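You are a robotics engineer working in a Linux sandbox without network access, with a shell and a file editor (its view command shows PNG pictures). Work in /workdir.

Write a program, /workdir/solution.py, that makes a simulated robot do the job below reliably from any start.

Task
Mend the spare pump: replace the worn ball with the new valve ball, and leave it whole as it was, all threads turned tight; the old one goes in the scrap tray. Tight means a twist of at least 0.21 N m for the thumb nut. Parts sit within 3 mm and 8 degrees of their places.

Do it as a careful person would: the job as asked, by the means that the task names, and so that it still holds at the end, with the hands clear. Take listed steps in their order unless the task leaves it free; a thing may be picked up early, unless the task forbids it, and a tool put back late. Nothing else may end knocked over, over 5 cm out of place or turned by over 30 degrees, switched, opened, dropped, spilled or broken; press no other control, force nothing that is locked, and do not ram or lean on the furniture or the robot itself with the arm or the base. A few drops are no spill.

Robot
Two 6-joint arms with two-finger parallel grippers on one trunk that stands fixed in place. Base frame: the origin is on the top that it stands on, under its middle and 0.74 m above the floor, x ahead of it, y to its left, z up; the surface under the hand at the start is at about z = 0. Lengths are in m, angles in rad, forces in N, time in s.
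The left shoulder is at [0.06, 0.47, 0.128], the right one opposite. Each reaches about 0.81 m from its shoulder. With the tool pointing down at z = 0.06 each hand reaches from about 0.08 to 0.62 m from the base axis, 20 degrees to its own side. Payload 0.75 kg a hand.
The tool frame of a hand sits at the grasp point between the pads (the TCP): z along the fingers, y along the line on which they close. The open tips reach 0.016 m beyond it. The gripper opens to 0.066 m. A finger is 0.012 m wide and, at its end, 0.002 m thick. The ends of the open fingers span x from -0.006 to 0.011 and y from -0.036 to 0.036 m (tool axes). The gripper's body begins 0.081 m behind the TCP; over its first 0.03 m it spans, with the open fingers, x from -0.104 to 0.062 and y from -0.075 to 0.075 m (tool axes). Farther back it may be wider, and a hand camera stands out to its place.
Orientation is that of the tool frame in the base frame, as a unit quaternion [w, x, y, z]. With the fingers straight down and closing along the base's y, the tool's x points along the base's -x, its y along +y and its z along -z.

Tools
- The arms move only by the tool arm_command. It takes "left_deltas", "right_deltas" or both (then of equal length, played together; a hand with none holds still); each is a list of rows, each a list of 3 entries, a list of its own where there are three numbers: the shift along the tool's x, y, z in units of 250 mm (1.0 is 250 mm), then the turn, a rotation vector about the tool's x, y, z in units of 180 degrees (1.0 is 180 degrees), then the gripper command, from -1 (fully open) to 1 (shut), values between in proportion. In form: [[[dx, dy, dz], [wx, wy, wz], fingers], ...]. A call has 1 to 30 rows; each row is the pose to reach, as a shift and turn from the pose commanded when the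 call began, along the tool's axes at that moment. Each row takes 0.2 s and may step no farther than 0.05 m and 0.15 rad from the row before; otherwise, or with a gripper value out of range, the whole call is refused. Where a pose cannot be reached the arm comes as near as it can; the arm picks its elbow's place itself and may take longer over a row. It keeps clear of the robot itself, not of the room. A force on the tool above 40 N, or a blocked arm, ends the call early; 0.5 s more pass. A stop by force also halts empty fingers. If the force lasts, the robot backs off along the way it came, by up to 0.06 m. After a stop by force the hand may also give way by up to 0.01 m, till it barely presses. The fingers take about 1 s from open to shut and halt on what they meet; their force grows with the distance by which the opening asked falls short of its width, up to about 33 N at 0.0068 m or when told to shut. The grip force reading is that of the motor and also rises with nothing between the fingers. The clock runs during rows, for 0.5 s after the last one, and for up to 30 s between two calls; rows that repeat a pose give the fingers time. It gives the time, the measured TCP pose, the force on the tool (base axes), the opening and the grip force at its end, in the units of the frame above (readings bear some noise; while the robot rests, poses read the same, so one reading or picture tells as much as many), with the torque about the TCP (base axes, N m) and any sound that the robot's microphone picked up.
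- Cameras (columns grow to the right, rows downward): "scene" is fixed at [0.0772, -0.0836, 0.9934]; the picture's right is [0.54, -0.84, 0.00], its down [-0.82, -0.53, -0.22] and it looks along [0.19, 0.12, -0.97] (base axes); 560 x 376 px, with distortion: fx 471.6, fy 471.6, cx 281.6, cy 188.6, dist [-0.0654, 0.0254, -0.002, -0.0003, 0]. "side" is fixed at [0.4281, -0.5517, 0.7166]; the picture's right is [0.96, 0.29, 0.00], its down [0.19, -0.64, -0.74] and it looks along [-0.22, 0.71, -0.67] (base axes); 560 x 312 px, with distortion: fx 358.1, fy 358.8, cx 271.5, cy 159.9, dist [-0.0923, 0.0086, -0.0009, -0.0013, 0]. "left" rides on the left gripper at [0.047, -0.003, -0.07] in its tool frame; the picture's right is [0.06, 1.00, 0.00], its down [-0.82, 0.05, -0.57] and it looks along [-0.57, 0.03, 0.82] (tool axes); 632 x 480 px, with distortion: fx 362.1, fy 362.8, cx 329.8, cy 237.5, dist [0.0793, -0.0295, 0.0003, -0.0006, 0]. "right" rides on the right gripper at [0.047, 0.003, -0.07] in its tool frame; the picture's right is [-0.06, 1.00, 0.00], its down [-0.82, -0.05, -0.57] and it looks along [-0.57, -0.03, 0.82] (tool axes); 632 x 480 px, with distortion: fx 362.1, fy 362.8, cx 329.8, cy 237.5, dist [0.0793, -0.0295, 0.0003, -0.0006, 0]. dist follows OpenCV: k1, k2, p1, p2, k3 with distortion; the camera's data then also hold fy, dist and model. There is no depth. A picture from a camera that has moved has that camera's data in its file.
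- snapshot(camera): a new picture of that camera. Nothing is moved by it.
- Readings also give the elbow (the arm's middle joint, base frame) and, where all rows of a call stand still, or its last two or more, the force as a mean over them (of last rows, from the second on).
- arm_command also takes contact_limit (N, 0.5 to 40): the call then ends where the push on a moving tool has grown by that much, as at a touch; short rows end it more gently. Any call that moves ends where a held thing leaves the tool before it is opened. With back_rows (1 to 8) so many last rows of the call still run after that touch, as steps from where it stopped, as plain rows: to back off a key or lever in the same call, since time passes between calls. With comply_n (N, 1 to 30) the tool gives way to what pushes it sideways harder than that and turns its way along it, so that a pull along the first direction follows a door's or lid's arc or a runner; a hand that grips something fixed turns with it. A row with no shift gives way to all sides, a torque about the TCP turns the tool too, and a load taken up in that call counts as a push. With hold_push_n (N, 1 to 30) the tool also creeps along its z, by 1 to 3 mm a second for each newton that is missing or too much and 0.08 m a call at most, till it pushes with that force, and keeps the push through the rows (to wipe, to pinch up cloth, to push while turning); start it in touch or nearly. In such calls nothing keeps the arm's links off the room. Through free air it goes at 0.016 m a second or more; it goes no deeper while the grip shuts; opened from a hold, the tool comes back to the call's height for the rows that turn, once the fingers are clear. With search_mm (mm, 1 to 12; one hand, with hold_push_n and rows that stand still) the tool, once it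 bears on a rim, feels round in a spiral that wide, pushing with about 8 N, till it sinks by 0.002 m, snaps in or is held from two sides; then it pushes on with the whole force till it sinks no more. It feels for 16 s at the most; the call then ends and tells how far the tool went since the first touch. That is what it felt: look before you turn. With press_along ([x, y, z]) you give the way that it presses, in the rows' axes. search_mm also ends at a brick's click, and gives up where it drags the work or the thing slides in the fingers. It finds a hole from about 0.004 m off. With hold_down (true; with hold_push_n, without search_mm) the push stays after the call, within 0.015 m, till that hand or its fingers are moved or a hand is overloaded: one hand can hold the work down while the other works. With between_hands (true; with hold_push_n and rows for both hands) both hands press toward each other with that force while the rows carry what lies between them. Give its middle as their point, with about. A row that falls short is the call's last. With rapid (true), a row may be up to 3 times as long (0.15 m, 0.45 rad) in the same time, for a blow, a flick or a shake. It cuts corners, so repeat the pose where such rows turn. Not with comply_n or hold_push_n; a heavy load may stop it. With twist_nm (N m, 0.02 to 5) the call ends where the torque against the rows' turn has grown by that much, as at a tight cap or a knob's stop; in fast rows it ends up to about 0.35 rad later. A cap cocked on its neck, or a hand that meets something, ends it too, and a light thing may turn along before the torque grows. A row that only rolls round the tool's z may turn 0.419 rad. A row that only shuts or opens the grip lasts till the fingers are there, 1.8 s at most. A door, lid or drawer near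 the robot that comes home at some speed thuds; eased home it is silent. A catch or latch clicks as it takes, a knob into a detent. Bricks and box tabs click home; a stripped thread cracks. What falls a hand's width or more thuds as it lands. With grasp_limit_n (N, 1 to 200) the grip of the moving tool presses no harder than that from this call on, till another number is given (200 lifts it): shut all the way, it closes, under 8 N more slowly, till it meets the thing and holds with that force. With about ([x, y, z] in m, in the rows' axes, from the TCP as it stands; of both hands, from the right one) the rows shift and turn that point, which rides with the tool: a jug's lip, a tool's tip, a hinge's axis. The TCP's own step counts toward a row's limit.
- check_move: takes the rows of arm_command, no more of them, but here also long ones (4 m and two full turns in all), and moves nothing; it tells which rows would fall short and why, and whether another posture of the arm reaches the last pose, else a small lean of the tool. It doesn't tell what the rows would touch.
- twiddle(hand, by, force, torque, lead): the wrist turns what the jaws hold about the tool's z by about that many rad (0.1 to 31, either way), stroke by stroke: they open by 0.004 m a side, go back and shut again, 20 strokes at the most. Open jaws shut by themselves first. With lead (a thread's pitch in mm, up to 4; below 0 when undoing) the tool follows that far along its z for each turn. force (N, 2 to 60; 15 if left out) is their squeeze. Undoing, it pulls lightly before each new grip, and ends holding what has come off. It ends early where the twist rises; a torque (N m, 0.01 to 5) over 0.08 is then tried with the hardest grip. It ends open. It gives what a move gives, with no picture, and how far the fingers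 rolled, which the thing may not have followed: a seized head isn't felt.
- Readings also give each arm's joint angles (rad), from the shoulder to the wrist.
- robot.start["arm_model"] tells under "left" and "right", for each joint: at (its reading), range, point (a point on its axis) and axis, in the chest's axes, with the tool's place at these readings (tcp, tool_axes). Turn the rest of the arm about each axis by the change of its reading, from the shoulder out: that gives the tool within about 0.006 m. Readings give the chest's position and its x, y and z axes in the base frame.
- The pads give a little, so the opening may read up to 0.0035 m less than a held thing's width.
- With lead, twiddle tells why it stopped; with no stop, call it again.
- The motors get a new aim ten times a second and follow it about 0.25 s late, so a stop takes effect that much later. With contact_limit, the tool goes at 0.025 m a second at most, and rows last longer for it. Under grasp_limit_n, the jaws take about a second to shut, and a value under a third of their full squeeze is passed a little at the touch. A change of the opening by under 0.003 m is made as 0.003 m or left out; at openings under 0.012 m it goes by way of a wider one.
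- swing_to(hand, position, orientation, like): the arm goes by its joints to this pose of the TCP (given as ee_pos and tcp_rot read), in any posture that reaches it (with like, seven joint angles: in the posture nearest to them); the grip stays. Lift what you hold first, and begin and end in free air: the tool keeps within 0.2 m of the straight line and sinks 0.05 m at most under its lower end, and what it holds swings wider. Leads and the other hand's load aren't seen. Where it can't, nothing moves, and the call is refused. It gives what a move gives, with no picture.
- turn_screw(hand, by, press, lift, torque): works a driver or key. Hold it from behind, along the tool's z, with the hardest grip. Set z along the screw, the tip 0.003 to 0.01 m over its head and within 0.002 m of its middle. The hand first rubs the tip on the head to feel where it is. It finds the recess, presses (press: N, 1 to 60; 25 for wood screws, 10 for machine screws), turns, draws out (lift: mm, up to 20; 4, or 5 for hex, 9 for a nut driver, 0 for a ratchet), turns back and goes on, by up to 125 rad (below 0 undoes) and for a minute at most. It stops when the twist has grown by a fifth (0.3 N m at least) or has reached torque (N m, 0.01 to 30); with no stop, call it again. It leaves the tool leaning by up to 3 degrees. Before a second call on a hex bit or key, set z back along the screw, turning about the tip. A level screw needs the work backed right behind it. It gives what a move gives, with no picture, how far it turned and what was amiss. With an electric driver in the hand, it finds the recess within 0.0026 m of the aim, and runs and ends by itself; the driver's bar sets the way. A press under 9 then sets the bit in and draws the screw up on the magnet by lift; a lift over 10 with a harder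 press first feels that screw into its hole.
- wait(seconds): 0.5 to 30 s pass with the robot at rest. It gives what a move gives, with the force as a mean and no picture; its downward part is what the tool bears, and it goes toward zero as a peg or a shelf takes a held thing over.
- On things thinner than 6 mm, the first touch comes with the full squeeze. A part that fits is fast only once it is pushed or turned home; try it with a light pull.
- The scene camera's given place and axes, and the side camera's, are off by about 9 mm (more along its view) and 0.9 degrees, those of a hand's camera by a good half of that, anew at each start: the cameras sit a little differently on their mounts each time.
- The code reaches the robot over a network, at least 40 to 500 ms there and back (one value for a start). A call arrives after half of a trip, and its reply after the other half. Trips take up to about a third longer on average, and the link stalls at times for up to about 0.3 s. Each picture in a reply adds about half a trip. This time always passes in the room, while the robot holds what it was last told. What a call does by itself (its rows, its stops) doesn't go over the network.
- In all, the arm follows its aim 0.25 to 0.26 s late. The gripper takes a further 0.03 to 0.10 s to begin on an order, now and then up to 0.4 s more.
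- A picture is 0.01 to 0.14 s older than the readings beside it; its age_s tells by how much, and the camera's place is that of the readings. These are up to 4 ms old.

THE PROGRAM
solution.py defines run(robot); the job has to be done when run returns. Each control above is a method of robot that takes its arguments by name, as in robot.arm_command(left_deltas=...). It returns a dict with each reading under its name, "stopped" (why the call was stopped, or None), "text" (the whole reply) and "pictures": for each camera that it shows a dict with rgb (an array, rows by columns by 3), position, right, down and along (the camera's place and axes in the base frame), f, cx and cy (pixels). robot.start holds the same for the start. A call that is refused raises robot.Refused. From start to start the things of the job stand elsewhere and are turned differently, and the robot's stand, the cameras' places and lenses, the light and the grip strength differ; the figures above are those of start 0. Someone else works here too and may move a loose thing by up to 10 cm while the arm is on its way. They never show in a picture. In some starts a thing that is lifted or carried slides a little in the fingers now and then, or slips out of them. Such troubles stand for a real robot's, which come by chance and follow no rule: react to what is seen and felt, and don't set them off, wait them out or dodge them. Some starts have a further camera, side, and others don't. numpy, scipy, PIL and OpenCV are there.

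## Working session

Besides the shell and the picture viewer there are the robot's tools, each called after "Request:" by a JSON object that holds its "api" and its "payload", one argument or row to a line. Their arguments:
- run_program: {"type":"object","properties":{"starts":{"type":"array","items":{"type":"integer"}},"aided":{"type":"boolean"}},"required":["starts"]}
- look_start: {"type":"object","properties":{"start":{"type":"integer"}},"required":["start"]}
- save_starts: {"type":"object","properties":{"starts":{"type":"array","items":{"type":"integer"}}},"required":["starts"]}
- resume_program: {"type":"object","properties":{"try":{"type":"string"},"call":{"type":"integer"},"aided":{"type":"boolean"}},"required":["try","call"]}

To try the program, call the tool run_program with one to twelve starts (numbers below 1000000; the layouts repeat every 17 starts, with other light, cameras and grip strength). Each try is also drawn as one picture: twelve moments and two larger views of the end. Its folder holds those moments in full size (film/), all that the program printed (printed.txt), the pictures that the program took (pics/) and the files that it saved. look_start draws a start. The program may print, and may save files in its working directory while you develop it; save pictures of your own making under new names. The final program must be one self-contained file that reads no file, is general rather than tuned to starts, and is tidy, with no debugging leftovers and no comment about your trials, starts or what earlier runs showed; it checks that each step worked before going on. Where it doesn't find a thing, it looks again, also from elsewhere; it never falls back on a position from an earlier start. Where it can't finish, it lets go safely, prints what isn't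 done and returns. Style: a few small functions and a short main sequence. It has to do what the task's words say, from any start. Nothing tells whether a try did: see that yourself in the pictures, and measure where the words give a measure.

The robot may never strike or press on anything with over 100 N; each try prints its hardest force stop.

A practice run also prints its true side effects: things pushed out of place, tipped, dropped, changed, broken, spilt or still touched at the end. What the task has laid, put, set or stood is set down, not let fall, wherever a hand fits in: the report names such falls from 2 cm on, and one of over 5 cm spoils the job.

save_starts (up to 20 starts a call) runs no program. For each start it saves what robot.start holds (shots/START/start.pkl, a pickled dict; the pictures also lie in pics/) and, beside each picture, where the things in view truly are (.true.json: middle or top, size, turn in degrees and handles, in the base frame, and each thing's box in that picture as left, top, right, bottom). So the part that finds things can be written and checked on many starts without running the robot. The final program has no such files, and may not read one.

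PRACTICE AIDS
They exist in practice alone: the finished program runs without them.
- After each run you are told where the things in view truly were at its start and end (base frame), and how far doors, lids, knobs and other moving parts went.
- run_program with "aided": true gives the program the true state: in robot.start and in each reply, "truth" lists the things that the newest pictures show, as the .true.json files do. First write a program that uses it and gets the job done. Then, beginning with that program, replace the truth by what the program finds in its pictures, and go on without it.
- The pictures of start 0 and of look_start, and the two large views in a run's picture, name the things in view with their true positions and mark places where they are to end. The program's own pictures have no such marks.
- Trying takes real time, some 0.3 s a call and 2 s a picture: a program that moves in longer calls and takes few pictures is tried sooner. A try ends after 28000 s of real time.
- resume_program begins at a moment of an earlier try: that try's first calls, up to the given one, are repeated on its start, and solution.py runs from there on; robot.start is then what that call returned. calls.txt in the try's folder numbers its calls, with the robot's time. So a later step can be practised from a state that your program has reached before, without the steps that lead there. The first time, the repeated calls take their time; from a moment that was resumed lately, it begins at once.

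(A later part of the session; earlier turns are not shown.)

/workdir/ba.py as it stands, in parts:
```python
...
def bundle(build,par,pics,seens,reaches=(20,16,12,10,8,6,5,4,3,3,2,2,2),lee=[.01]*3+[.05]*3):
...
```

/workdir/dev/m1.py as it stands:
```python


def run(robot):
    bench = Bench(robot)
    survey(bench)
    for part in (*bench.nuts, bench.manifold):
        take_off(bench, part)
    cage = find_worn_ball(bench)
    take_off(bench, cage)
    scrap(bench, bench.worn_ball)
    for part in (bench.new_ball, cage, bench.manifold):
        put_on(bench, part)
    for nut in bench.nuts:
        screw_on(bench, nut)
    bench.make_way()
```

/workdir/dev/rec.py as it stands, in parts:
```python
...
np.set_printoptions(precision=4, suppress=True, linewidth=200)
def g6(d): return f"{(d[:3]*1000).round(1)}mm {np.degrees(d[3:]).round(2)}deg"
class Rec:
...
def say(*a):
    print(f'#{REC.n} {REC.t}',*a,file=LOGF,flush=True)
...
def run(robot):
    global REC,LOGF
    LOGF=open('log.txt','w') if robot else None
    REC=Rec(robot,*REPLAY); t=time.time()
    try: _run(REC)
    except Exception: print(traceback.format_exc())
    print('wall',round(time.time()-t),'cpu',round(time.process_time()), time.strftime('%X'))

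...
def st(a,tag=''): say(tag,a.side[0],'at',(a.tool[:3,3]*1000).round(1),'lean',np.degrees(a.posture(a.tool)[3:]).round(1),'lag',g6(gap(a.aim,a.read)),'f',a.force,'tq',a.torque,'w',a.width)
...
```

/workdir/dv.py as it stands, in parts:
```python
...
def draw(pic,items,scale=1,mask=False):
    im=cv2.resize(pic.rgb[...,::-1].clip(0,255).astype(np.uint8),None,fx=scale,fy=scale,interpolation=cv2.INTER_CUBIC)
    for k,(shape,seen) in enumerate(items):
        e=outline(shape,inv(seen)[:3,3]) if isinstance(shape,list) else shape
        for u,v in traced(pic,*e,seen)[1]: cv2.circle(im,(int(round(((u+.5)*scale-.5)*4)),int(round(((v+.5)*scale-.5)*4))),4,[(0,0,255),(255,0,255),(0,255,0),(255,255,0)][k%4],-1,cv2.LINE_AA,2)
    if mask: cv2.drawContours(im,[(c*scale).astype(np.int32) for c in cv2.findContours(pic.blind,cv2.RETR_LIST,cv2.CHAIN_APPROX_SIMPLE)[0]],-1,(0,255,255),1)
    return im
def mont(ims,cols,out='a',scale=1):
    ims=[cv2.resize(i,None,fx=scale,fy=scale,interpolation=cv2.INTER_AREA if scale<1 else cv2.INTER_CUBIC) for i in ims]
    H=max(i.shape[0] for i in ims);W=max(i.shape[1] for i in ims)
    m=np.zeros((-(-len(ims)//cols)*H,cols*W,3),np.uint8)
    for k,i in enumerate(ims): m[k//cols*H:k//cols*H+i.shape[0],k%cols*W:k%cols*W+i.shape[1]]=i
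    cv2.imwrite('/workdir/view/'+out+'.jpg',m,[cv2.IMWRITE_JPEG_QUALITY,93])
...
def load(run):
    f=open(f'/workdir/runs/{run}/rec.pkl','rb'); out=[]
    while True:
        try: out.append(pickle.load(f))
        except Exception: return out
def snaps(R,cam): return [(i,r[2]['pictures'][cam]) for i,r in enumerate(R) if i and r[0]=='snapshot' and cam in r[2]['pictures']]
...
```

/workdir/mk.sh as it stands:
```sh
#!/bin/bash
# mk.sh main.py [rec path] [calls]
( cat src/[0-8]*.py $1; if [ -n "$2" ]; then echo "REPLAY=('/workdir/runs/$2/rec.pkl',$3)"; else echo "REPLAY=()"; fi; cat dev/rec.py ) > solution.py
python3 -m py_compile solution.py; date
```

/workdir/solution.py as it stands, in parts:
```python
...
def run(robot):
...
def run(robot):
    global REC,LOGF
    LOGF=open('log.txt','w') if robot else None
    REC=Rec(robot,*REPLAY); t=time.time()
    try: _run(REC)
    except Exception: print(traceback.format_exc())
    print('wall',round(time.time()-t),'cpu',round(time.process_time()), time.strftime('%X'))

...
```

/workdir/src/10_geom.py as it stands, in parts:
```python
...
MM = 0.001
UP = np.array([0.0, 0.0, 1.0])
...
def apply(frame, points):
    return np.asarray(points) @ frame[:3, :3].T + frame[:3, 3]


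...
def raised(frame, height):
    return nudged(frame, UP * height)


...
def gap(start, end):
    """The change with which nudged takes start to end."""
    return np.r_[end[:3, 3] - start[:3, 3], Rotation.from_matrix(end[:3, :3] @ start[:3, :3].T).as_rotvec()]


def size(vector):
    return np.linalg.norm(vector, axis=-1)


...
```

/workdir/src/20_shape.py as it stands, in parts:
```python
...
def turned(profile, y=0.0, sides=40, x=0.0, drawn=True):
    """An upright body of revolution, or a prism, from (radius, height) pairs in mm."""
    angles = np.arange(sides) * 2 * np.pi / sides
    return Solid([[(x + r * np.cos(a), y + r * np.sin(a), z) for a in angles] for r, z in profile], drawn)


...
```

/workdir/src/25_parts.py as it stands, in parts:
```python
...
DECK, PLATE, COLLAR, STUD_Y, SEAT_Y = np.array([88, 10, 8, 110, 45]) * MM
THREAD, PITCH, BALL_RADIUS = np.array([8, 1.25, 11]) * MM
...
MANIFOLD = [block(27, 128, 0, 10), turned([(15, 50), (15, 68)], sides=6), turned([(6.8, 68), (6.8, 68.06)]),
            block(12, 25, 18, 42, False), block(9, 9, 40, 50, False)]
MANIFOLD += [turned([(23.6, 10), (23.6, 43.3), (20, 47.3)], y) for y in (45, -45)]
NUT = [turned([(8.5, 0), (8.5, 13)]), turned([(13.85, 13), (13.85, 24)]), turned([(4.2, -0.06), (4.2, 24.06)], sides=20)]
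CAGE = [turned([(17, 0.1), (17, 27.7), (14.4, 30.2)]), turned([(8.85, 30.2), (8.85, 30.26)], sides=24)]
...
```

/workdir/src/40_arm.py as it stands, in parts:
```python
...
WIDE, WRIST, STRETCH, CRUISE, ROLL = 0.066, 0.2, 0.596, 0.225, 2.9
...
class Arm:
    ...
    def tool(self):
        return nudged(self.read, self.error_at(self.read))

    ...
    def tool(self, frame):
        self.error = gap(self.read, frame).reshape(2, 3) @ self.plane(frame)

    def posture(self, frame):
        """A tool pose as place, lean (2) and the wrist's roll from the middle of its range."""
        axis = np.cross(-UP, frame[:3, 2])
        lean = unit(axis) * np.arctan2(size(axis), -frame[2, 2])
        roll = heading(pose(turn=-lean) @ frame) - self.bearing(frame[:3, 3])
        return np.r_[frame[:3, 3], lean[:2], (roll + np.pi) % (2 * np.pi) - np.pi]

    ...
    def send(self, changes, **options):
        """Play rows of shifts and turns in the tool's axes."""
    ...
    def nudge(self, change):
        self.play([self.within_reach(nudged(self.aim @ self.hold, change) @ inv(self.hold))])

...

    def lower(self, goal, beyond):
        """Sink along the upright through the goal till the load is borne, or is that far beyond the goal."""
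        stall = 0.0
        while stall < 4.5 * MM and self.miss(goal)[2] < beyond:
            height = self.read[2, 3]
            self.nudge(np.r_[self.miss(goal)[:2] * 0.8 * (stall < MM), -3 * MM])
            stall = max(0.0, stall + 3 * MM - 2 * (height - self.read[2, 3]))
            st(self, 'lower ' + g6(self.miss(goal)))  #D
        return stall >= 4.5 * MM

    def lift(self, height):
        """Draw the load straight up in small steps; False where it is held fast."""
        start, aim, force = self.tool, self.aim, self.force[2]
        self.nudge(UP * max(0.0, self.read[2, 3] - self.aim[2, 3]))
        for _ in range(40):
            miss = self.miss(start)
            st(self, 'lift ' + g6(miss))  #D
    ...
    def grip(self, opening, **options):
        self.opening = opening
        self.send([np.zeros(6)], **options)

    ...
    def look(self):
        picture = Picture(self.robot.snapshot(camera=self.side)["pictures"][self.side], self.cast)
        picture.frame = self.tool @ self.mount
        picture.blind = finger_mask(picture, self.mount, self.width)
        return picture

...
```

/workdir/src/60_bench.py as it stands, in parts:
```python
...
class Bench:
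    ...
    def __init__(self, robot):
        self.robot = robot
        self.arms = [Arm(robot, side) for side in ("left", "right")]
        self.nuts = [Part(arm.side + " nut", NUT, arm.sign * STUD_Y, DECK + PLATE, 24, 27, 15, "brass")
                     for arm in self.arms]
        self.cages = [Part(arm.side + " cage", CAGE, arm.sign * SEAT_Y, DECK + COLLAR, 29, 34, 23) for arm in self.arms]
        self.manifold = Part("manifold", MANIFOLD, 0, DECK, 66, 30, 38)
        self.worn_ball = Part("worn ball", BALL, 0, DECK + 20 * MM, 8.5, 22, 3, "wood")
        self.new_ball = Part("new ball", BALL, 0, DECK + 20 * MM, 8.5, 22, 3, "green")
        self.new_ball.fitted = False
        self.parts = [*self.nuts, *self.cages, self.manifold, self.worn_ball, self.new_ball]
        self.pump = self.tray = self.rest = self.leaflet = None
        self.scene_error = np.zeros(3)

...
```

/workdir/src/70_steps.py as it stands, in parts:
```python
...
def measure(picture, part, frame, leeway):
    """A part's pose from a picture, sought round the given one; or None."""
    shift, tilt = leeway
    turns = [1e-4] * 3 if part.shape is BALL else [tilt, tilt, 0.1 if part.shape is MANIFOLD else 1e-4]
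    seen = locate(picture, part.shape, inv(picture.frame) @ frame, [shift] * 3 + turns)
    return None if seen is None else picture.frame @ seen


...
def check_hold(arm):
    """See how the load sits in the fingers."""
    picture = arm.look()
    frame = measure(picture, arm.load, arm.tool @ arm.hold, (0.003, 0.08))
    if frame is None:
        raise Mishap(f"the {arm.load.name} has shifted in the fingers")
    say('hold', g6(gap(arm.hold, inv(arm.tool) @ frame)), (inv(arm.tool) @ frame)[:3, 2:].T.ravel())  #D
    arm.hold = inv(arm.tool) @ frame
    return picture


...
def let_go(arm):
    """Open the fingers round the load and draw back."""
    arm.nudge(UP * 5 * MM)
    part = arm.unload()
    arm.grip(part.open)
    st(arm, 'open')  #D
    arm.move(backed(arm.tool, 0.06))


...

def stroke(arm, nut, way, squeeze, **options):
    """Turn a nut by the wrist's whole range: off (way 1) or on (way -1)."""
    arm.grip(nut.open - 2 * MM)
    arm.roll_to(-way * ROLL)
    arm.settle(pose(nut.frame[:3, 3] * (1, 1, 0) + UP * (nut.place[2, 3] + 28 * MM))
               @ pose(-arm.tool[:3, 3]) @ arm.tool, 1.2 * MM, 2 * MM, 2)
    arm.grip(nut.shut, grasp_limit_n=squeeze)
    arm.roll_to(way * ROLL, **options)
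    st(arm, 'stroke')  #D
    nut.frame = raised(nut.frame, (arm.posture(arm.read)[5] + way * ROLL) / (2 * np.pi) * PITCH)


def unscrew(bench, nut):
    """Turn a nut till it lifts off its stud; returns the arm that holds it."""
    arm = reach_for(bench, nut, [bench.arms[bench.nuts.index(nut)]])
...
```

Request:
{"api": "run_program", "payload": {
  "starts": [0,5,13,15],
  "aided": true
}}

```text
start 0: the program ran to its end; ended at 118 s after 62 calls; force stops 0; side effects: pump nut0 is still touched; picture: runs/009_start0/film.png
truly, at the start (base frame, m): valve ball middle [0.373, 0.061, 0.011], turned 163.0 degrees; manifold middle [0.285, 0.01, 0.122], turned -90.0 degrees; thumb nut middle [0.285, 0.12, 0.11], turned -90.0 degrees; thumb nut middle [0.285, -0.1, 0.11], turned -90.0 degrees; pump scrap top [0.26, 0.187, 0.004], turned -161.0 degrees; scrap tray middle [0.26, 0.187, 0.015], turned -161.0 degrees; ball rest middle [0.365, -0.24, 0.006], turned -90.0 degrees; leaflet middle [0.586, 0.027, 0.133], turned -83.0 degrees
truly, at the end (base frame, m): valve ball middle [0.373, 0.061, 0.011], turned 163.0 degrees; manifold middle [0.285, 0.01, 0.122], turned -90.0 degrees; thumb nut middle [0.264, 0.34, 0.05], turned -85.0 degrees; thumb nut middle [0.285, -0.1, 0.11], turned -90.0 degrees; pump scrap top [0.26, 0.187, 0.004], turned -161.0 degrees; scrap tray middle [0.26, 0.187, 0.015], turned -161.0 degrees; ball rest middle [0.365, -0.24, 0.006], turned -90.0 degrees; sealed spares carton middle [0.645, 0.375, 0.015], turned -84.0 degrees; sealed lacquer tin middle [0.655, 0.54, 0.039], turned -45.0 degrees; leaflet middle [0.586, 0.027, 0.133], turned -83.0 degrees; sealed spares carton middle [0.645, -0.355, 0.015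], turned -94.0 degrees
Traceback (most recent call last):
  File "solution.py", line 1102, in run
    try: _run(REC)
         ~~~~^^^^^
  File "solution.py", line 1052, in run
    take_off(bench, part)
    ~~~~~~~~^^^^^^^^^^^^^
  File "solution.py", line 963, in take_off
    set_down(bench, arm, free_place(bench, arm, part))
    ~~~~~~~~^^^^^^^^^^^^^^^^^^^^^^^^^^^^^^^^^^^^^^^^^^
  File "solution.py", line 937, in set_down
    check_hold(arm)
    ~~~~~~~~~~^^^^^
  File "solution.py", line 849, in check_hold
    raise Mishap(f"the {arm.load.name} has shifted in the fingers")
<run_path>.Mishap: the left nut has shifted in the fingers

wall 158 cpu 5 00:35:37

start 5: the program ran to its end; ended at 95 s after 57 calls; force stops 0; side effects: pump nut0 is still touched; picture: runs/009_start5/film.png
truly, at the start (base frame, m): valve ball middle [0.137, -0.198, 0.011], turned -30.0 degrees; manifold middle [0.185, 0.06, 0.122], turned -90.0 degrees; thumb nut middle [0.185, 0.17, 0.11], turned -90.0 degrees; thumb nut middle [0.185, -0.05, 0.11], turned -90.0 degrees; pump scrap top [0.313, 0.113, 0.004], turned 19.0 degrees; scrap tray middle [0.313, 0.113, 0.015], turned 19.0 degrees; ball rest middle [0.265, -0.19, 0.006], turned -90.0 degrees; leaflet middle [0.517, 0.079, 0.133], turned -94.0 degrees; sealed spares carton middle [0.545, -0.305, 0.015], turned -94.0 degrees
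truly, at the end (base frame, m): valve ball middle [0.137, -0.198, 0.011], turned -30.0 degrees; manifold middle [0.185, 0.06, 0.122], turned -90.0 degrees; thumb nut middle [0.185, 0.17, 0.129], turned 56.0 degrees; thumb nut middle [0.185, -0.05, 0.11], turned -90.0 degrees; pump scrap top [0.313, 0.113, 0.004], turned 19.0 degrees; scrap tray middle [0.313, 0.113, 0.015], turned 19.0 degrees; leaflet middle [0.517, 0.079, 0.133], turned -94.0 degrees; ball rest middle [0.265, -0.19, 0.006], turned -90.0 degrees; sealed spares carton middle [0.545, -0.305, 0.015], turned -94.0 degrees; painted swatch middle [0.565, -0.46, 0.009], turned -120.0 degrees; sealed lacquer tin middle [0.555, -0.69, 0.039], turned -113.0 degrees
Traceback (most recent call last):
  File "solution.py", line 1102, in run
    try: _run(REC)
         ~~~~^^^^^
  File "solution.py", line 1052, in run
    take_off(bench, part)
    ~~~~~~~~^^^^^^^^^^^^^
  File "solution.py", line 963, in take_off
    set_down(bench, arm, free_place(bench, arm, part))
    ~~~~~~~~^^^^^^^^^^^^^^^^^^^^^^^^^^^^^^^^^^^^^^^^^^
  File "solution.py", line 933, in set_down
    check_hold(arm)
    ~~~~~~~~~~^^^^^
  File "solution.py", line 849, in check_hold
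    raise Mishap(f"the {arm.load.name} has shifted in the fingers")
<run_path>.Mishap: the left nut has shifted in the fingers

wall 130 cpu 4 00:35:12

start 13: the program ran to its end; ended at 106 s after 70 calls; force stops 1, the hardest at 49 N; side effects: pump nut0 is still touched; picture: runs/009_start13/film.png
truly, at the start (base frame, m): valve ball middle [0.09, -0.025, 0.011], turned 23.0 degrees; manifold middle [0.235, 0.06, 0.122], turned -90.0 degrees; thumb nut middle [0.235, 0.17, 0.11], turned -90.0 degrees; thumb nut middle [0.235, -0.05, 0.11], turned -90.0 degrees; pump scrap top [0.304, 0.279, 0.004], turned 7.0 degrees; scrap tray middle [0.304, 0.279, 0.015], turned 7.0 degrees; leaflet middle [0.503, 0.088, 0.133], turned -85.0 degrees; ball rest middle [0.315, -0.19, 0.006], turned -90.0 degrees; painted swatch middle [0.615, -0.46, 0.009], turned -120.0 degrees
truly, at the end (base frame, m): valve ball middle [0.09, -0.025, 0.011], turned 23.0 degrees; manifold middle [0.235, 0.06, 0.122], turned -90.0 degrees; thumb nut middle [0.131, 0.239, 0.012], turned -164.0 degrees; thumb nut middle [0.235, -0.05, 0.11], turned -90.0 degrees; pump scrap top [0.304, 0.279, 0.004], turned 7.0 degrees; scrap tray middle [0.304, 0.279, 0.015], turned 7.0 degrees; ball rest middle [0.315, -0.19, 0.006], turned -90.0 degrees; leaflet middle [0.503, 0.088, 0.133], turned -85.0 degrees; sealed spares carton middle [0.595, -0.305, 0.015], turned -94.0 degrees; painted swatch middle [0.615, -0.46, 0.009], turned -120.0 degrees
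Traceback (most recent call last):
  File "solution.py", line 1102, in run
    try: _run(REC)
         ~~~~^^^^^
  File "solution.py", line 1052, in run
    take_off(bench, part)
    ~~~~~~~~^^^^^^^^^^^^^
  File "solution.py", line 963, in take_off
    set_down(bench, arm, free_place(bench, arm, part))
    ~~~~~~~~^^^^^^^^^^^^^^^^^^^^^^^^^^^^^^^^^^^^^^^^^^
  File "solution.py", line 940, in set_down
    if not arm.lower(tool, 0.025):
           ~~~~~~~~~^^^^^^^^^^^^^
  File "solution.py", line 582, in lower
    self.nudge(np.r_[self.miss(goal)[:2] * 0.8 * (stall < MM), -3 * MM])
    ~~~~~~~~~~^^^^^^^^^^^^^^^^^^^^^^^^^^^^^^^^^^^^^^^^^^^^^^^^^^^^^^^^^^
  File "solution.py", line 566, in nudge
    self.play([self.within_reach(nudged(self.aim @ self.hold, change) @ inv(self.hold))])
    ~~~~~~~~~^^^^^^^^^^^^^^^^^^^^^^^^^^^^^^^^^^^^^^^^^^^^^^^^^^^^^^^^^^^^^^^^^^^^^^^^^^^^
  File "solution.py", line 539, in play
    raise Mishap(f"the {self.side} arm was stopped: {self.stopped}")
<run_path>.Mishap: the left arm was stopped: stopped in row 1 (left hand): the force on the tool passed its limit at 49 N (the readings are from after the stop); the commanded pose is now the measured one

wall 148 cpu 4 00:35:30

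start 15: the program ran to its end; ended at 86 s after 56 calls; force stops 0; side effects: pump nut0 is still touched; picture: runs/009_start15/film.png
truly, at the start (base frame, m): valve ball middle [0.274, 0.118, 0.011], turned 132.0 degrees; manifold middle [0.135, 0.01, 0.122], turned -90.0 degrees; thumb nut middle [0.135, 0.12, 0.11], turned -90.0 degrees; thumb nut middle [0.135, -0.1, 0.11], turned -90.0 degrees; pump scrap top [0.084, 0.193, 0.004], turned -158.0 degrees; sealed spares carton middle [0.495, 0.375, 0.015], turned -84.0 degrees; leaflet middle [0.412, -0.002, 0.133], turned -80.0 degrees; sealed spares carton middle [0.495, -0.355, 0.015], turned -94.0 degrees; painted swatch middle [0.515, -0.51, 0.009], turned -120.0 degrees; scrap tray middle [0.084, 0.193, 0.015], turned -158.0 degrees; ball rest middle [0.215, -0.24, 0.006], turned -90.0 degrees; sealed lacquer tin middle [0.505, 0.54, 0.039], turned -45.0 degrees; sealed lacquer tin middle [0.505, -0.74, 0.039], turned -113.0 degrees
truly, at the end (base frame, m): valve ball middle [0.274, 0.118, 0.011], turned 132.0 degrees; manifold middle [0.135, 0.01, 0.122], turned -90.0 degrees; thumb nut middle [0.136, 0.119, 0.132], turned 73.0 degrees; thumb nut middle [0.135, -0.1, 0.11], turned -90.0 degrees; pump scrap top [0.084, 0.193, 0.004], turned -158.0 degrees; scrap tray middle [0.084, 0.193, 0.015], turned -158.0 degrees; leaflet middle [0.412, -0.002, 0.133], turned -80.0 degrees; ball rest middle [0.215, -0.24, 0.006], turned -90.0 degrees; sealed spares carton middle [0.495, -0.355, 0.015], turned -94.0 degrees; painted swatch middle [0.515, -0.51, 0.009], turned -120.0 degrees
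Traceback (most recent call last):
  File "solution.py", line 1102, in run
    try: _run(REC)
         ~~~~^^^^^
  File "solution.py", line 1052, in run
    take_off(bench, part)
    ~~~~~~~~^^^^^^^^^^^^^
  File "solution.py", line 963, in take_off
    set_down(bench, arm, free_place(bench, arm, part))
    ~~~~~~~~^^^^^^^^^^^^^^^^^^^^^^^^^^^^^^^^^^^^^^^^^^
  File "solution.py", line 933, in set_down
    check_hold(arm)
    ~~~~~~~~~~^^^^^
  File "solution.py", line 849, in check_hold
    raise Mishap(f"the {arm.load.name} has shifted in the fingers")
<run_path>.Mishap: the left nut has shifted in the fingers

wall 126 cpu 5 00:35:08
```

```bash
cd /workdir; cut -c1-230 runs/009_start13/log.txt | sed 's/  */ /g'; cat > t6.py <<'E'
from dv import *
ims=[]
for r in sys.argv[2:]:
    R=load(r)
    L=sorted(snaps(R,'left')+snaps(R,'right'),key=lambda e:e[0])[-int(sys.argv[1]):]
    for i,d in L:
        im=np.asarray(d['rgb'])[...,::-1].copy(); cv2.putText(im,r+' '+str(i),(5,30),0,.8,(0,255,255),2); ims.append(im)
mont(ims,4 if len(ims)>4 else 2,'a',.75 if len(ims)>4 else 1)
E
python3 t6.py 1 009_start{0,5,13,15}; for s in 0 5 15; do tail -n 8 runs/009_start$s/log.txt | cut -c1-100| tr '\n' ' '; done
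```

```text
#7 4.3 fit 25 0.8
#9 8.1 fit 25 0.87
#9 8.1 err left [-1.9 1.9 -0.9]mm [ 1.36 -0.02 -1.38]deg
#9 8.1 plan left nut left 7.06 [ -0. -0. -16.]
#11 12.8 fit 25 0.9
#11 12.8 err left [-0.4 0.1 -1.2]mm [ 1.43 -0.33 -1.51]deg
#11 12.8 fit 3 0.95
#11 12.8 spot left nut [ 0.1 110.1 97.6] tilt [-0. -0.] yaw 0.0 true [ 0. 110. 110.] 0
#13 14.1 fit 25 0.92
#13 14.1 err left [-0.7 0.3 -0.7]mm [ 1.53 -0.19 -1.56]deg
#13 14.1 fit 3 0.96
#13 14.1 spot left nut [ 0.1 110.2 98. ] tilt [-0. -0.] yaw 0.0 true [ 0. 110. 110.] 0
#13 14.1 settle [ 0.4 0.6 -14.4]mm [-0.27 0.28 -0.16]deg l at [234.1 171. 156.4] lean [ 0.3 -0.3 -15.3] lag [-0.4 -0.8 2.3]mm [ 0.13 -0.28 0.21]deg f [ 0.5 -0.7 2.1] tq [0.07 0.05 0.01] w 0.0391
#14 15.1 settle [ 0.9 0.4 -2.4]mm [-0.63 -0.17 0.25]deg l at [233.6 171.2 144.4] lean [ 0.6 0.1 -15.7] lag [-1.3 -1.2 1.8]mm [ 0.47 0.18 -0.07]deg f [-0.6 -0.4 1.4] tq [0.08 0.03 0.02] w 0.0391
#15 15.8 settle [-0.3 -0.1 -5.1]mm [0.37 0.35 0.01]deg l at [234.8 171.7 127.1] lean [ -0.4 -0.4 -15.7] lag [-1.1 -1. 1.9]mm [ 0.11 -0.19 -0.04]deg f [ 0. -1.5 1.3] tq [ 0.07 0. -0.04] w 0.0391
#16 16.6 settle [-0.3 -0.4 -0.4]mm [0.37 0.35 0.01]deg l at [234.8 172. 122.4] lean [ -0.4 -0.4 -15.7] lag [-0.8 -0.6 1.3]mm [ 0.11 -0.19 -0.05]deg f [ 0.1 -0.9 1.8] tq [ 0.08 0.02 -0.03] w 0.0391
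#18 19.8 settle [-0.5 -1.1 6.6]mm [0. 0. 0.]deg l at [235.1 172.7 119.4] lean [ -0.4 0. -167.1] lag [-0.5 0.1 -1.7]mm [0.06 0.23 0.64]deg f [ 1. -1.5 1.9] tq [0.02 0.06 0.02] w 0.036
#19 20.6 settle [ 0.7 -3.4 6.8]mm [-0.66 -0.34 0.4 ]deg l at [233.9 175. 119.2] lean [ 0.3 0.4 -167.5] lag [-1.3 3.4 -7.2]mm [0.7 0.57 0.22]deg f [-1.1 2.9 -2.2] tq [-0.09 -0.05 0.02] w 0.036
#22 25.6 stroke l at [234.3 171.9 126.6] lean [ 0.3 0.3 163.8] lag [-1.5 3.3 -5.3]mm [ 0.75 0.47 -0.65]deg f [-2.5 4.3 -0.3] tq [-0.19 -0.02 -0.04] w 0.0263
#24 30.5 settle [ 0.2 0.1 -1.4]mm [0. 0. 0.]deg l at [234.4 171.5 127.4] lean [ 0.4 0.2 -167.2] lag [-1.4 2.9 -4.5]mm [0.89 0.39 0.59]deg f [-1.3 1.9 -0.9] tq [-0.02 -0.07 0. ] w 0.0373
#26 35.0 stroke l at [234.4 171.1 128.1] lean [ 0.3 0.3 163.7] lag [-1.4 2.5 -3.8]mm [ 0.75 0.47 -0.81]deg f [-4.1 6. 4.3] tq [-0.11 0.04 -0.01] w 0.0263
#28 40.3 settle [-0.5 1.6 -2.3]mm [0. 0. 0.]deg l at [235.1 170. 128.3] lean [ 0.1 0. -167.3] lag [-0.7 1.4 -3.6]mm [0.58 0.27 0.44]deg f [-1.2 1.2 -0.4] tq [-0.01 0.03 0.01] w 0.0373
#29 41.1 settle [-0.8 1.6 -2.3]mm [0.04 0.1 0.11]deg l at [235.4 170. 128.3] lean [ 0.1 -0.1 -167.5] lag [ 0.1 0. -1.7]mm [0.54 0.16 0.34]deg f [ 0. -1. 1.] tq [0.12 0.06 0.06] w 0.0373
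#32 46.2 stroke l at [234.6 171. 125.4] lean [ -0.3 -0.1 163.7] lag [ 0.1 -0.4 -2.8]mm [ 0.16 0.06 -0.86]deg f [ 1.5 -2.2 1.1] tq [ 0.04 -0.19 0. ] w 0.0263
#34 50.5 settle [ 0.8 -1.2 2.2]mm [0. 0. 0.]deg l at [233.8 172.8 123.8] lean [ 0.1 0. -167.4] lag [-0.7 1.4 -4.4]mm [0.58 0.27 0.38]deg f [-0.3 0.5 -0.3] tq [-0.01 -0.02 0.01] w 0.0373
#35 51.2 settle [ 1.1 -1.6 2.2]mm [-0.05 -0.11 0.36]deg l at [233.5 173.2 123.8] lean [ 0.2 0.2 -167.7] lag [-1.7 2.9 -6.2]mm [0.63 0.37 0.02]deg f [-1. 1.8 -0.2] tq [-0.06 -0.05 0. ] w 0.0373
#38 56.3 stroke l at [234.2 171.6 127.8] lean [ 0.2 0.2 163.5] lag [-2. 2.7 -3.9]mm [ 0.69 0.38 -1.15]deg f [-3.9 5.7 3.2] tq [-0.06 -0.23 -0.03] w 0.0263
#40 60.6 settle [-0.3 0.8 -1.9]mm [0. 0. 0.]deg l at [234.9 170.8 127.9] lean [ 0.1 0. -167.2] lag [-1.3 1.9 -3.8]mm [0.59 0.27 0.51]deg f [-1.7 1.8 -1.1] tq [-0.05 -0.07 -0.02] w 0.0373
#42 65.0 stroke l at [234.5 170.6 128.3] lean [ 0.1 0.2 164. ] lag [-1.7 1.7 -3.4]mm [ 0.6 0.46 -0.64]deg f [-3.9 3.6 1. ] tq [ 0. -0.03 -0.05] w 0.0263
#44 70.3 settle [-1. 0.9 -2.3]mm [0. 0. 0.]deg l at [235.6 170.7 128.3] lean [ 0.2 -0.1 -167.5] lag [-0.6 1.8 -3.4]mm [0.65 0.12 0.36]deg f [-0.6 1.7 -0.6] tq [-0.05 -0.05 0.04] w 0.0373
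#45 71.0 settle [-1. 1. -2.3]mm [ 0.1 -0.05 0.26]deg l at [235.6 170.6 128.3] lean [ 0.1 -0.1 -167.7] lag [ 0.4 0.9 -1.6]mm [0.54 0.17 0.1 ]deg f [0.6 0.4 1.4] tq [0.07 0.05 0. ] w 0.0373
#48 76.1 stroke l at [234.6 170.6 127.6] lean [ -0.4 -0.3 163.5] lag [ 0.3 0. -0.5]mm [ 0.03 -0.12 -1.01]deg f [ 0.5 -1. 6.1] tq [ 0.09 -0.07 -0.01] w 0.0263
#50 81.3 settle [ 0.5 0.7 -0.8]mm [0. 0. 0.]deg l at [234.1 170.9 126.8] lean [ -0.3 -0.1 -167. ] lag [-0.2 0.3 -1.3]mm [0.15 0.1 0.74]deg f [-0.1 0.3 0.1] tq [-0.05 -0.01 -0.01] w 0.0373
#52 85.6 stroke l at [234.6 170.9 127.2] lean [ -0.2 -0.2 163.7] lag [ 0.3 0.3 -0.9]mm [ 0.26 0. -0.76]deg f [ 0.7 -2.2 7.7] tq [ 0.08 0.01 -0.01] w 0.0263
#53 86.4 grip l at [234.6 170.9 127.2] lean [ -0.2 -0.2 164.3] lag [ 0.3 0.3 -0.9]mm [ 0.27 0.01 -0.19]deg f [ 0.1 -1. 6.7] tq [ 0.07 -0.02 -0.01] w 0.0263
#54 87.1 lift [ 0. -0.1 0. ]mm [ 0. 0. -0.16]deg l at [234.6 171. 127.2] lean [ -0.2 -0.2 164.4] lag [ 0.3 0.4 -0.9]mm [ 0.27 0.01 -0.03]deg f [0.5 0.3 6.3] tq [ 0.04 -0.01 -0.01] w 0.0263
#55 87.9 lift [ 0.3 -0.7 -0.2]mm [-0.16 -0.02 -0.16]deg l at [234.3 171.5 127.4] lean [ -0.1 -0.2 164.4] lag [ 0. 1. -4.7]mm [ 0.43 0.03 -0.03]deg f [ 1. -0.6 -2. ] tq [-0.18 -0.09 0. ] w 0.0263
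#56 88.7 lift [ 0.4 -0.8 -1.8]mm [-0.39 -0.13 -0.17]deg l at [234.2 171.6 129. ] lean [ 0.2 -0.1 164.4] lag [-0.3 1.6 -7.1]mm [ 0.66 0.15 -0.03]deg f [ 0.2 -1.4 -2.3] tq [-0.17 -0.09 0.01] w 0.0263
#57 89.4 lift [ 0.6 -1.1 -4.3]mm [-0.62 -0.23 -0.17]deg l at [234.1 171.8 131.5] lean [ 0.4 0. 164.4] lag [-0.8 2.5 -8.6]mm [ 0.89 0.26 -0.04]deg f [ 0.6 0.3 -3.4] tq [-0.17 -0.09 0.01] w 0.0263
#58 90.2 lift [ 1.4 -1.7 -9.5]mm [-1.14 -0.7 -0.18]deg l at [233.5 172.2 136.7] lean [ 0.9 0.5 164.5] lag [ -1.9 3.8 -10.4]mm [ 1.39 0.74 -0.05]deg f [-1.1 1.8 -2.4] tq [-0.07 -0.04 0.02] w 0.0263
#58 90.2 free [0.13 0.24 0. ] 0.078937985
#59 90.2 fit 3 0.65
#59 90.2 fit 3 0.65
#59 90.2 fit 3 0.65
#59 90.2 fit 3 0.73
#59 90.2 hold [0.5 0.4 0.5]mm [-0.51 4.19 -0.01]deg [-0.0684 -0.0107 -0.9976 -0.0003 0.0003 0.0217]
#59 90.2 plan left nut left 2.54 [ -3. 3. -47.]
#62 99.4 fit 3 0.79
#62 99.4 hold [ 0.2 -0.2 -0.2]mm [ 0.69 0.27 -0.05]deg [-0.0731 0.0014 -0.9973 -0.0001 0.0002 0.0215]
#64 101.0 lower [ 0.5 -0. -6. ]mm [ 0.11 -0.1 0.43]deg l at [130.3 241.6 27.4] lean [ -3.8 2.2 -47.7] lag [-0.5 -1.7 1.1]mm [ 0.06 0.08 -0.03]deg f [-0.1 -0.3 0.9] tq [ 0.08 0.05 -0.03] w 0.0263
#65 101.8 lower [-0.7 -0. -3. ]mm [0.15 0.06 0.43]deg l at [131.4 241.6 24.4] lean [ -3.8 2. -47.9] lag [ 0.3 -1.6 1.1]mm [ 0.02 -0.07 -0.02]deg f [-1. -1.2 1.2] tq [0.12 0.03 0. ] w 0.0263
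#66 102.5 lower [-0.4 -0.8 -0.6]mm [0.05 0. 0.43]deg l at [131.1 242.3 22. ] lean [ -3.7 2.1 -47.9] lag [ 0.5 -0.9 1.7]mm [ 0.12 -0.01 -0.03]deg f [-0.5 0. 1.2] tq [ 0.07 0.01 -0.02] w 0.0263
#67 103.3 lower [0.1 0.8 0.2]mm [ 0.37 -0.1 0.12]deg l at [130.6 240.9 21.2] lean [ -4. 2.1 -47.4] lag [ 0.3 -1.7 3.9]mm [-0.19 0.08 0.29]deg f [-1. 4. 13.5] tq [ 0.21 0.14 -0.02] w 0.0263
#68 104.0 lower [-0. 1.2 0.7]mm [0.67 0.08 0.27]deg l at [130.7 240.6 20.7] lean [ -4.3 2. -47.6] lag [ 0.4 -2. 6.4]mm [-0.49 -0.1 0.15]deg f [-1.7 7.2 21.5] tq [0.14 0.09 0.03] w 0.0263
#69 104.8 lower [-0.1 1.5 4.1]mm [0.57 0.02 0.11]deg l at [130.8 240.2 17.3] lean [ -4.2 2. -47.4] lag [ 0.5 -2.4 6. ]mm [-0.39 -0.04 0.3 ]deg f [-0.3 5.4 28.8] tq [ 0.57 0.15 -0.04] w 0.0245
#70 105.8 arm_command ['stops so far: 1, the hardest at 49 N', 'stopped in row 1 (left hand): the force on the tool passed its limit at 49 N (the readings are from after the stop); the commanded pose is now the measured one']
#59 108.9 hold [-0.9  0.3  2. ]mm [0.21 1.9  0.  ]deg [-0.0412  0.0054 -0.9991 -0.001   0.0002  0.02 #59 108.9 plan left nut left 2.05 [-1. -2. -7.] #62 117.2 fit 3 0.65 #62 117.2 fit 3 0.65 #62 117.2 fit 3 0.65 #62 117.2 fit 3 0.65 #62 117.2 fit 3 0.68 #62 117.2 fit 3 0.65 #56 95.1 lift [  0.1  -0.5 -11.1]mm [-0.93 -0.43 -0.18]deg l at [184.3 173.6 138.2] lean [  1.4   0. #56 95.1 free [0.2   0.275 0.   ] 0.07795349 #57 95.1 fit 3 0.7 #57 95.1 fit 3 0.67 #57 95.1 fit 3 0.67 #57 95.1 fit 3 0.68 #57 95.1 fit 3 0.67 #57 95.1 fit 3 0.67 #55 85.9 lift [ -0.6   0.3 -14.1]mm [-1.08 -0.34 -0.17]deg l at [136.6 123.1 140. ] lean [  1.2   0. #55 85.9 free [0.245 0.27  0.   ] 0.074922495 #56 85.9 fit 3 0.65 #56 85.9 fit 3 0.65 #56 85.9 fit 3 0.65 #56 85.9 fit 3 0.65 #56 85.9 fit 3 0.65 #56 85.9 fit 3 0.65 
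```

```bash
cd /workdir; cat > rp.py <<'E'
"""rp.py run [from-call] : replay a run offline with solution.py; collects fits"""
import sys,pickle,numpy as np,importlib.util,os,io,contextlib
from dv import load,draw,mont,cv2
def replay(run,src='solution.py',quiet=True):
    spec=importlib.util.spec_from_file_location('S',src); S=importlib.util.module_from_spec(spec); spec.loader.exec_module(S)
    S.REPLAY=(f'/workdir/runs/{run}/rec.pkl',10**6); S.fits=[]
    S.DEBUG=lambda p,sh,f,s,i: S.fits.append((S.REC.n,p,sh,f,s))
    with contextlib.redirect_stdout(io.StringIO()) as out: S.run(None)
    S.out=out.getvalue(); return S
def show(fits,cols=3,scale=1,crop=None):
    ims=[]
    for n,p,sh,f,s in fits:
        im=draw(p,[(sh,f)] if f is not None else [],scale,True)
        if crop: im=im[int(crop[1]*scale):int(crop[3]*scale),int(crop[0]*scale):int(crop[2]*scale)].copy()
        cv2.putText(im,f'{n} {s:.2f}',(5,25),0,.8,(0,255,255),2); ims.append(im)
    mont(ims,cols)
E
cat > t9.py <<'E'
from rp import *
F=[]
for s in (0,5,13,15):
    S=replay(f'009_start{s}'); F.append(S.fits[-1])
show(F,2,2.6,(200,90,460,300))
E
python3 t9.py
```

```text
(no output)
```

View /workdir/view/a.jpg

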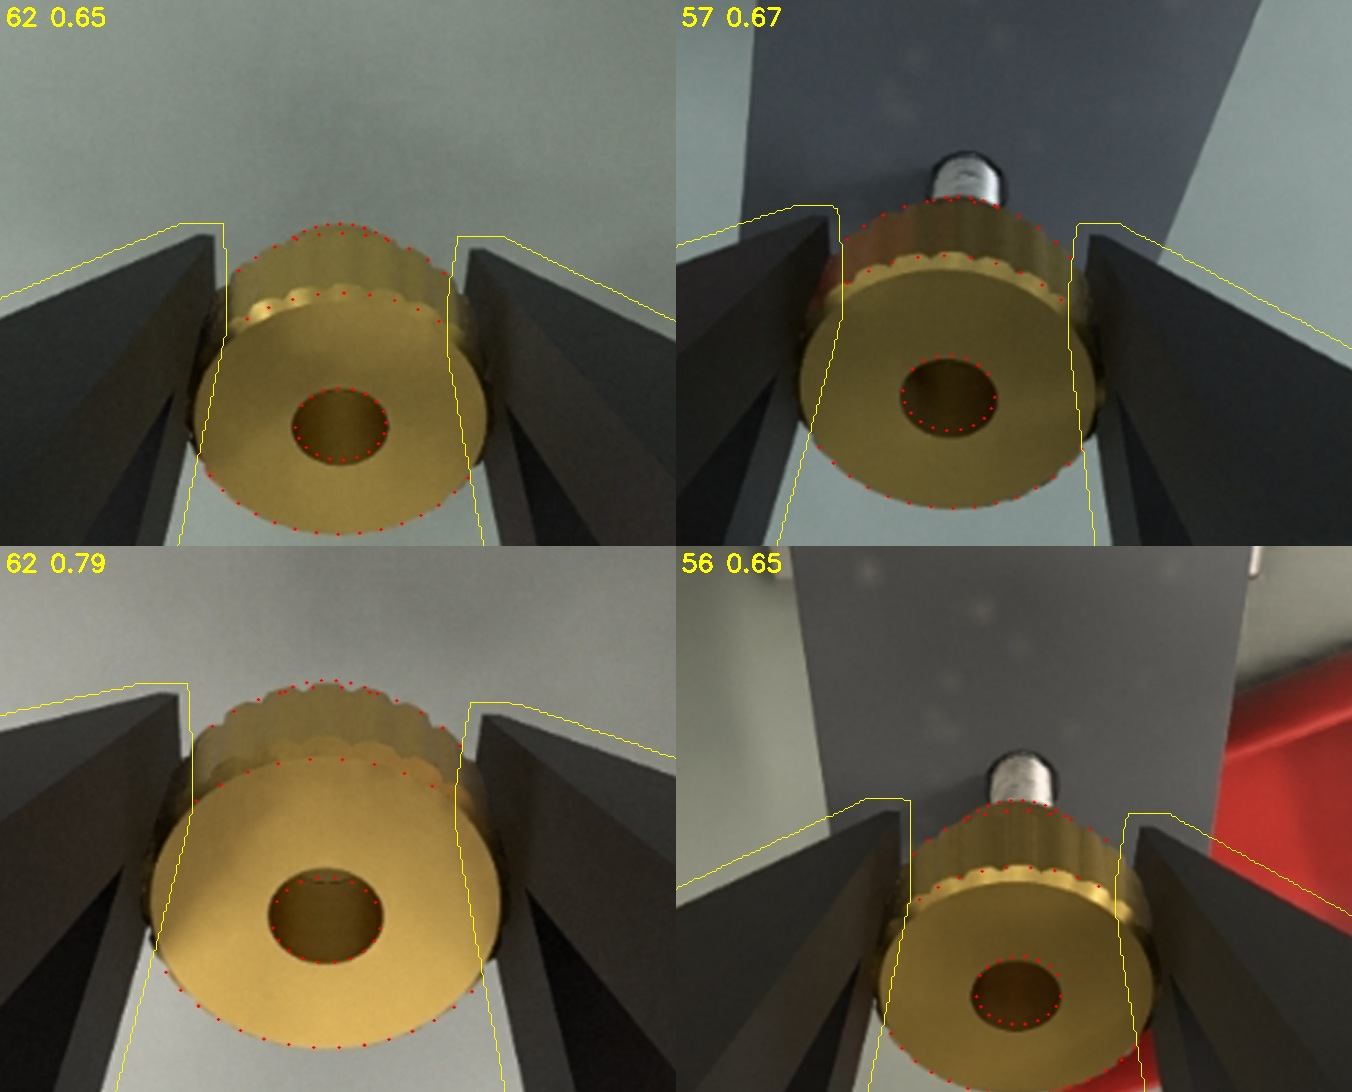

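```bash
cd /workdir; cat > t9.py <<'E'
from rp import *
from ba import *
pics=[];seens=[]
for s in (0,5,13,15):
    S=replay(f'009_start{s}'); D={}
    for f in S.fits:
        if len(f[2])==3: D[f[0]]=f
    for n,p,sh,f,_ in D.values():
        if n>30: p.blind[:]=0
        pics.append(p); seens.append(f)
def build(lo=14,hi=23,rt=13,rb=4.2):
    return [turned([(8.5, 0), (8.5, 13)]), turned([(13.85, lo), (13.85, hi),(rt,24)],sides=72), turned([(rb, 24), (rb, 24.06)], sides=30)]
par,seens=bundle(build,dict(lo=14,hi=23,rt=13,rb=4.2),pics,seens,(6,5,4,3,3,2,2,2,2,2),[.005]*3+[.05,.05,1e-4])
ims=[draw(p,[(build(**par),s)],2.6)[234:800,520:1200] for p,s in zip(pics,seens) if not p.blind.any()]
mont(ims,3,scale=.8)
E
python3 t9.py
```

```text
lo=12.96(0.11) hi=22.39(0.13) rt=13.15(0.03) rb=4.29(0.02)
[0.85 0.74 0.9  0.88 0.81 0.76 0.91 0.84 0.86 0.9  0.91 0.77 0.72 0.89]
```

View /workdir/view/a.jpg

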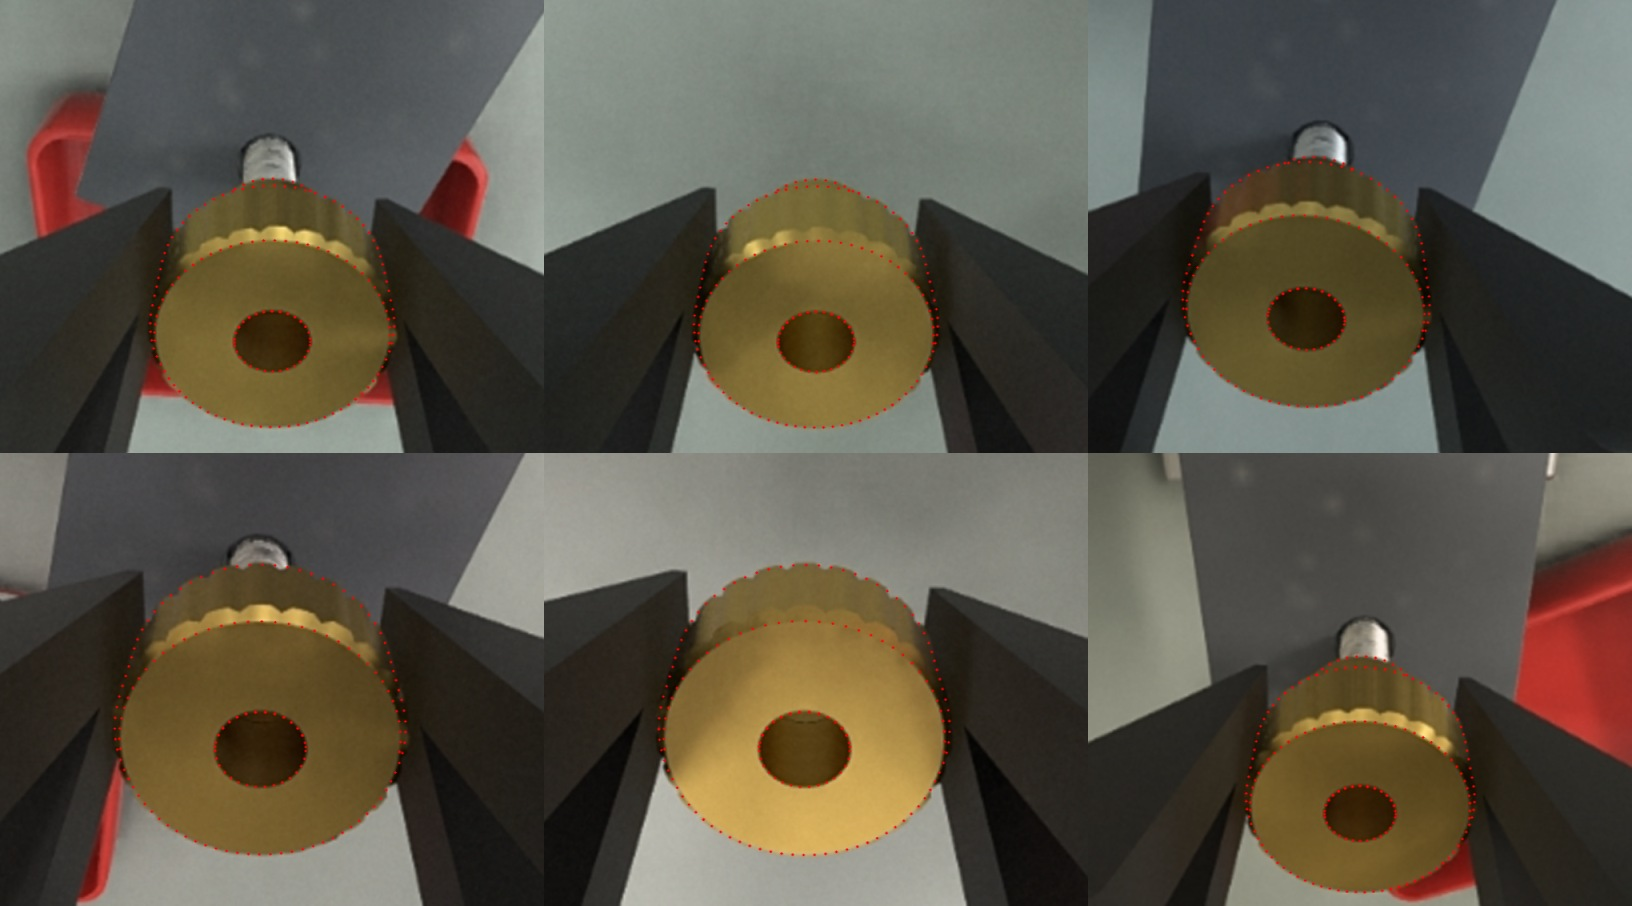

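```bash
cd /workdir; cat > ed.py <<'E'
import glob
def rep(a,b,n=1):
    hits=[f for f in glob.glob('/workdir/src/*.py') if a in open(f).read()]
    assert len(hits)==1,(hits,a); s=open(hits[0]).read(); assert s.count(a)==n,(s.count(a),a); open(hits[0],'w').write(s.replace(a,b))
def fn(name,new):
    """replace a whole def (by name) with new text"""
    import ast
    hits=[]
    for f in glob.glob('/workdir/src/*.py'):
        for node in ast.walk(ast.parse(open(f).read())):
            if isinstance(node,(ast.FunctionDef,ast.ClassDef)) and node.name==name: hits.append((f,node))
    assert len(hits)==1,(name,hits); f,node=hits[0]; L=open(f).read().split('\n')
    L[node.lineno-1:node.end_lineno]=new.strip('\n').split('\n'); open(f,'w').write('\n'.join(L))
E
python3 - <<'E'
from ed import *
rep('''NUT = [turned([(8.5, 0), (8.5, 13)]), turned([(13.85, 13), (13.85, 24)]), turned([(4.2, -0.06), (4.2, 24.06)], sides=20)]''','''NUT = [turned([(8.5, 0), (8.5, 13)]), turned([(13.85, 13), (13.85, 22.4), (13.15, 24)], sides=72),
       turned([(4.3, -0.06), (4.3, 24.06)], sides=30)]''')
rep('''[shift] * 3 + turns)''','''[shift] * 3 + turns, 0.62)''')
rep('''    picture = arm.look()
    frame = measure(picture, arm.load, arm.tool @ arm.hold, (0.003, 0.08))''','''    picture = arm.look()
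    between = copy.copy(picture)
    between.blind = picture.blind * (arm.load.shape is MANIFOLD)
    frame = measure(between, arm.load, arm.tool @ arm.hold, (0.003, 0.06))''')
fn('lower','''
    def lower(self, goal, beyond):
        """Sink along the upright through the goal till the load is borne, or is that far beyond the goal."""
        free = self.force[2]
        for _ in range(40):
            miss, height = self.miss(goal), self.read[2, 3]
            if miss[2] > beyond:
                break
            self.nudge(np.r_[miss[:2] * 0.8, -2.5 * MM])
            st(self, 'lower ' + g6(self.miss(goal)))  #D
            if height - self.read[2, 3] > 1.8 * MM:
                free = min(self.force[2], free + 1)
            if self.force[2] - max(free, 0) > 6:
                return True
        return False
''')
fn('roll_to','''
    def roll_to(self, roll, shift=(0, 0, 0), step=0.415, **options):
        """Turn about the tool's own axis, shifting a little on the way."""
        angle = roll - self.posture(self.aim)[5]
        change = np.r_[shift @ self.aim[:3, :3], 0, 0, -angle]
        self.send(np.linspace(np.zeros(6), change, int(abs(angle) / step) + 2)[1:], **options)
''')
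fn('stroke','''
def stroke(arm, nut, way, squeeze, **options):
    """Turn a nut by the wrist's whole range: off (way 1) or on (way -1)."""
    arm.grip(nut.open - 2 * MM)
    miss = apply(nut.frame, UP * nut.depth) - arm.tool[:3, 3]
    st(arm, 'free ' + str((miss * 1000).round(1)))  #D
    if size(miss * (1, 1, 0.5)) > MM:
        arm.nudge(miss / 2)
    arm.roll_to(-way * ROLL)
    arm.grip(nut.shut, grasp_limit_n=squeeze)
    arm.roll_to(way * ROLL, -way * PITCH * arm.aim[:3, 2], **options)
    st(arm, 'stroke')  #D
    nut.frame = raised(nut.frame, (arm.posture(arm.read)[5] + way * ROLL) / (2 * np.pi) * PITCH)
''')
rep('DECK + PLATE, 24, 27','DECK + PLATE, 26, 27')
rep("arm.nudge(UP * 5 * MM)\n    part","arm.nudge(UP * 2.5 * MM)\n    part")
E
python3 - <<'E'
s=open('/workdir/dev/rec.py').read()
s=s.replace('''def g6(d): return f"{(d[:3]*1000).round(1)}mm {np.degrees(d[3:]).round(2)}deg"''','''def v(x,n=1): return ','.join(f'{a:.{n}f}' for a in x)
def g6(d): return f"{v(d[:3]*1000)} {v(np.degrees(d[3:]))}"''')
i=s.index('def st('); j=s.index('\n',i)
s=s[:i]+"def st(a,tag=''): say(tag,a.side[0],f'z{a.tool[2,3]*1000:.1f}','lag',v(gap(a.aim,a.read)[:3]*1000,0),'f',v(a.force,0),'tq',a.torque[2],'w',round(a.width*1000,1))"+s[j:]
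open('/workdir/dev/rec.py','w').write(s)
E
sed -i 's/print(traceback.format_exc())/say(traceback.format_exc()); print(traceback.format_exc().split("\\n")[-2])/' dev/rec.py
./mk.sh dev/m1.py; python3 mock.py 13 | cut -c1-100
```

```text
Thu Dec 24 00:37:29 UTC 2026
plan left nut left 6.28 [ -0.  -0. -16.];free [ 0.  0. -1.] l z125.0 lag 0,0,0 f 0,1,1 tq -0.02 w 37
wall 8 cpu 9 00:37:37
```

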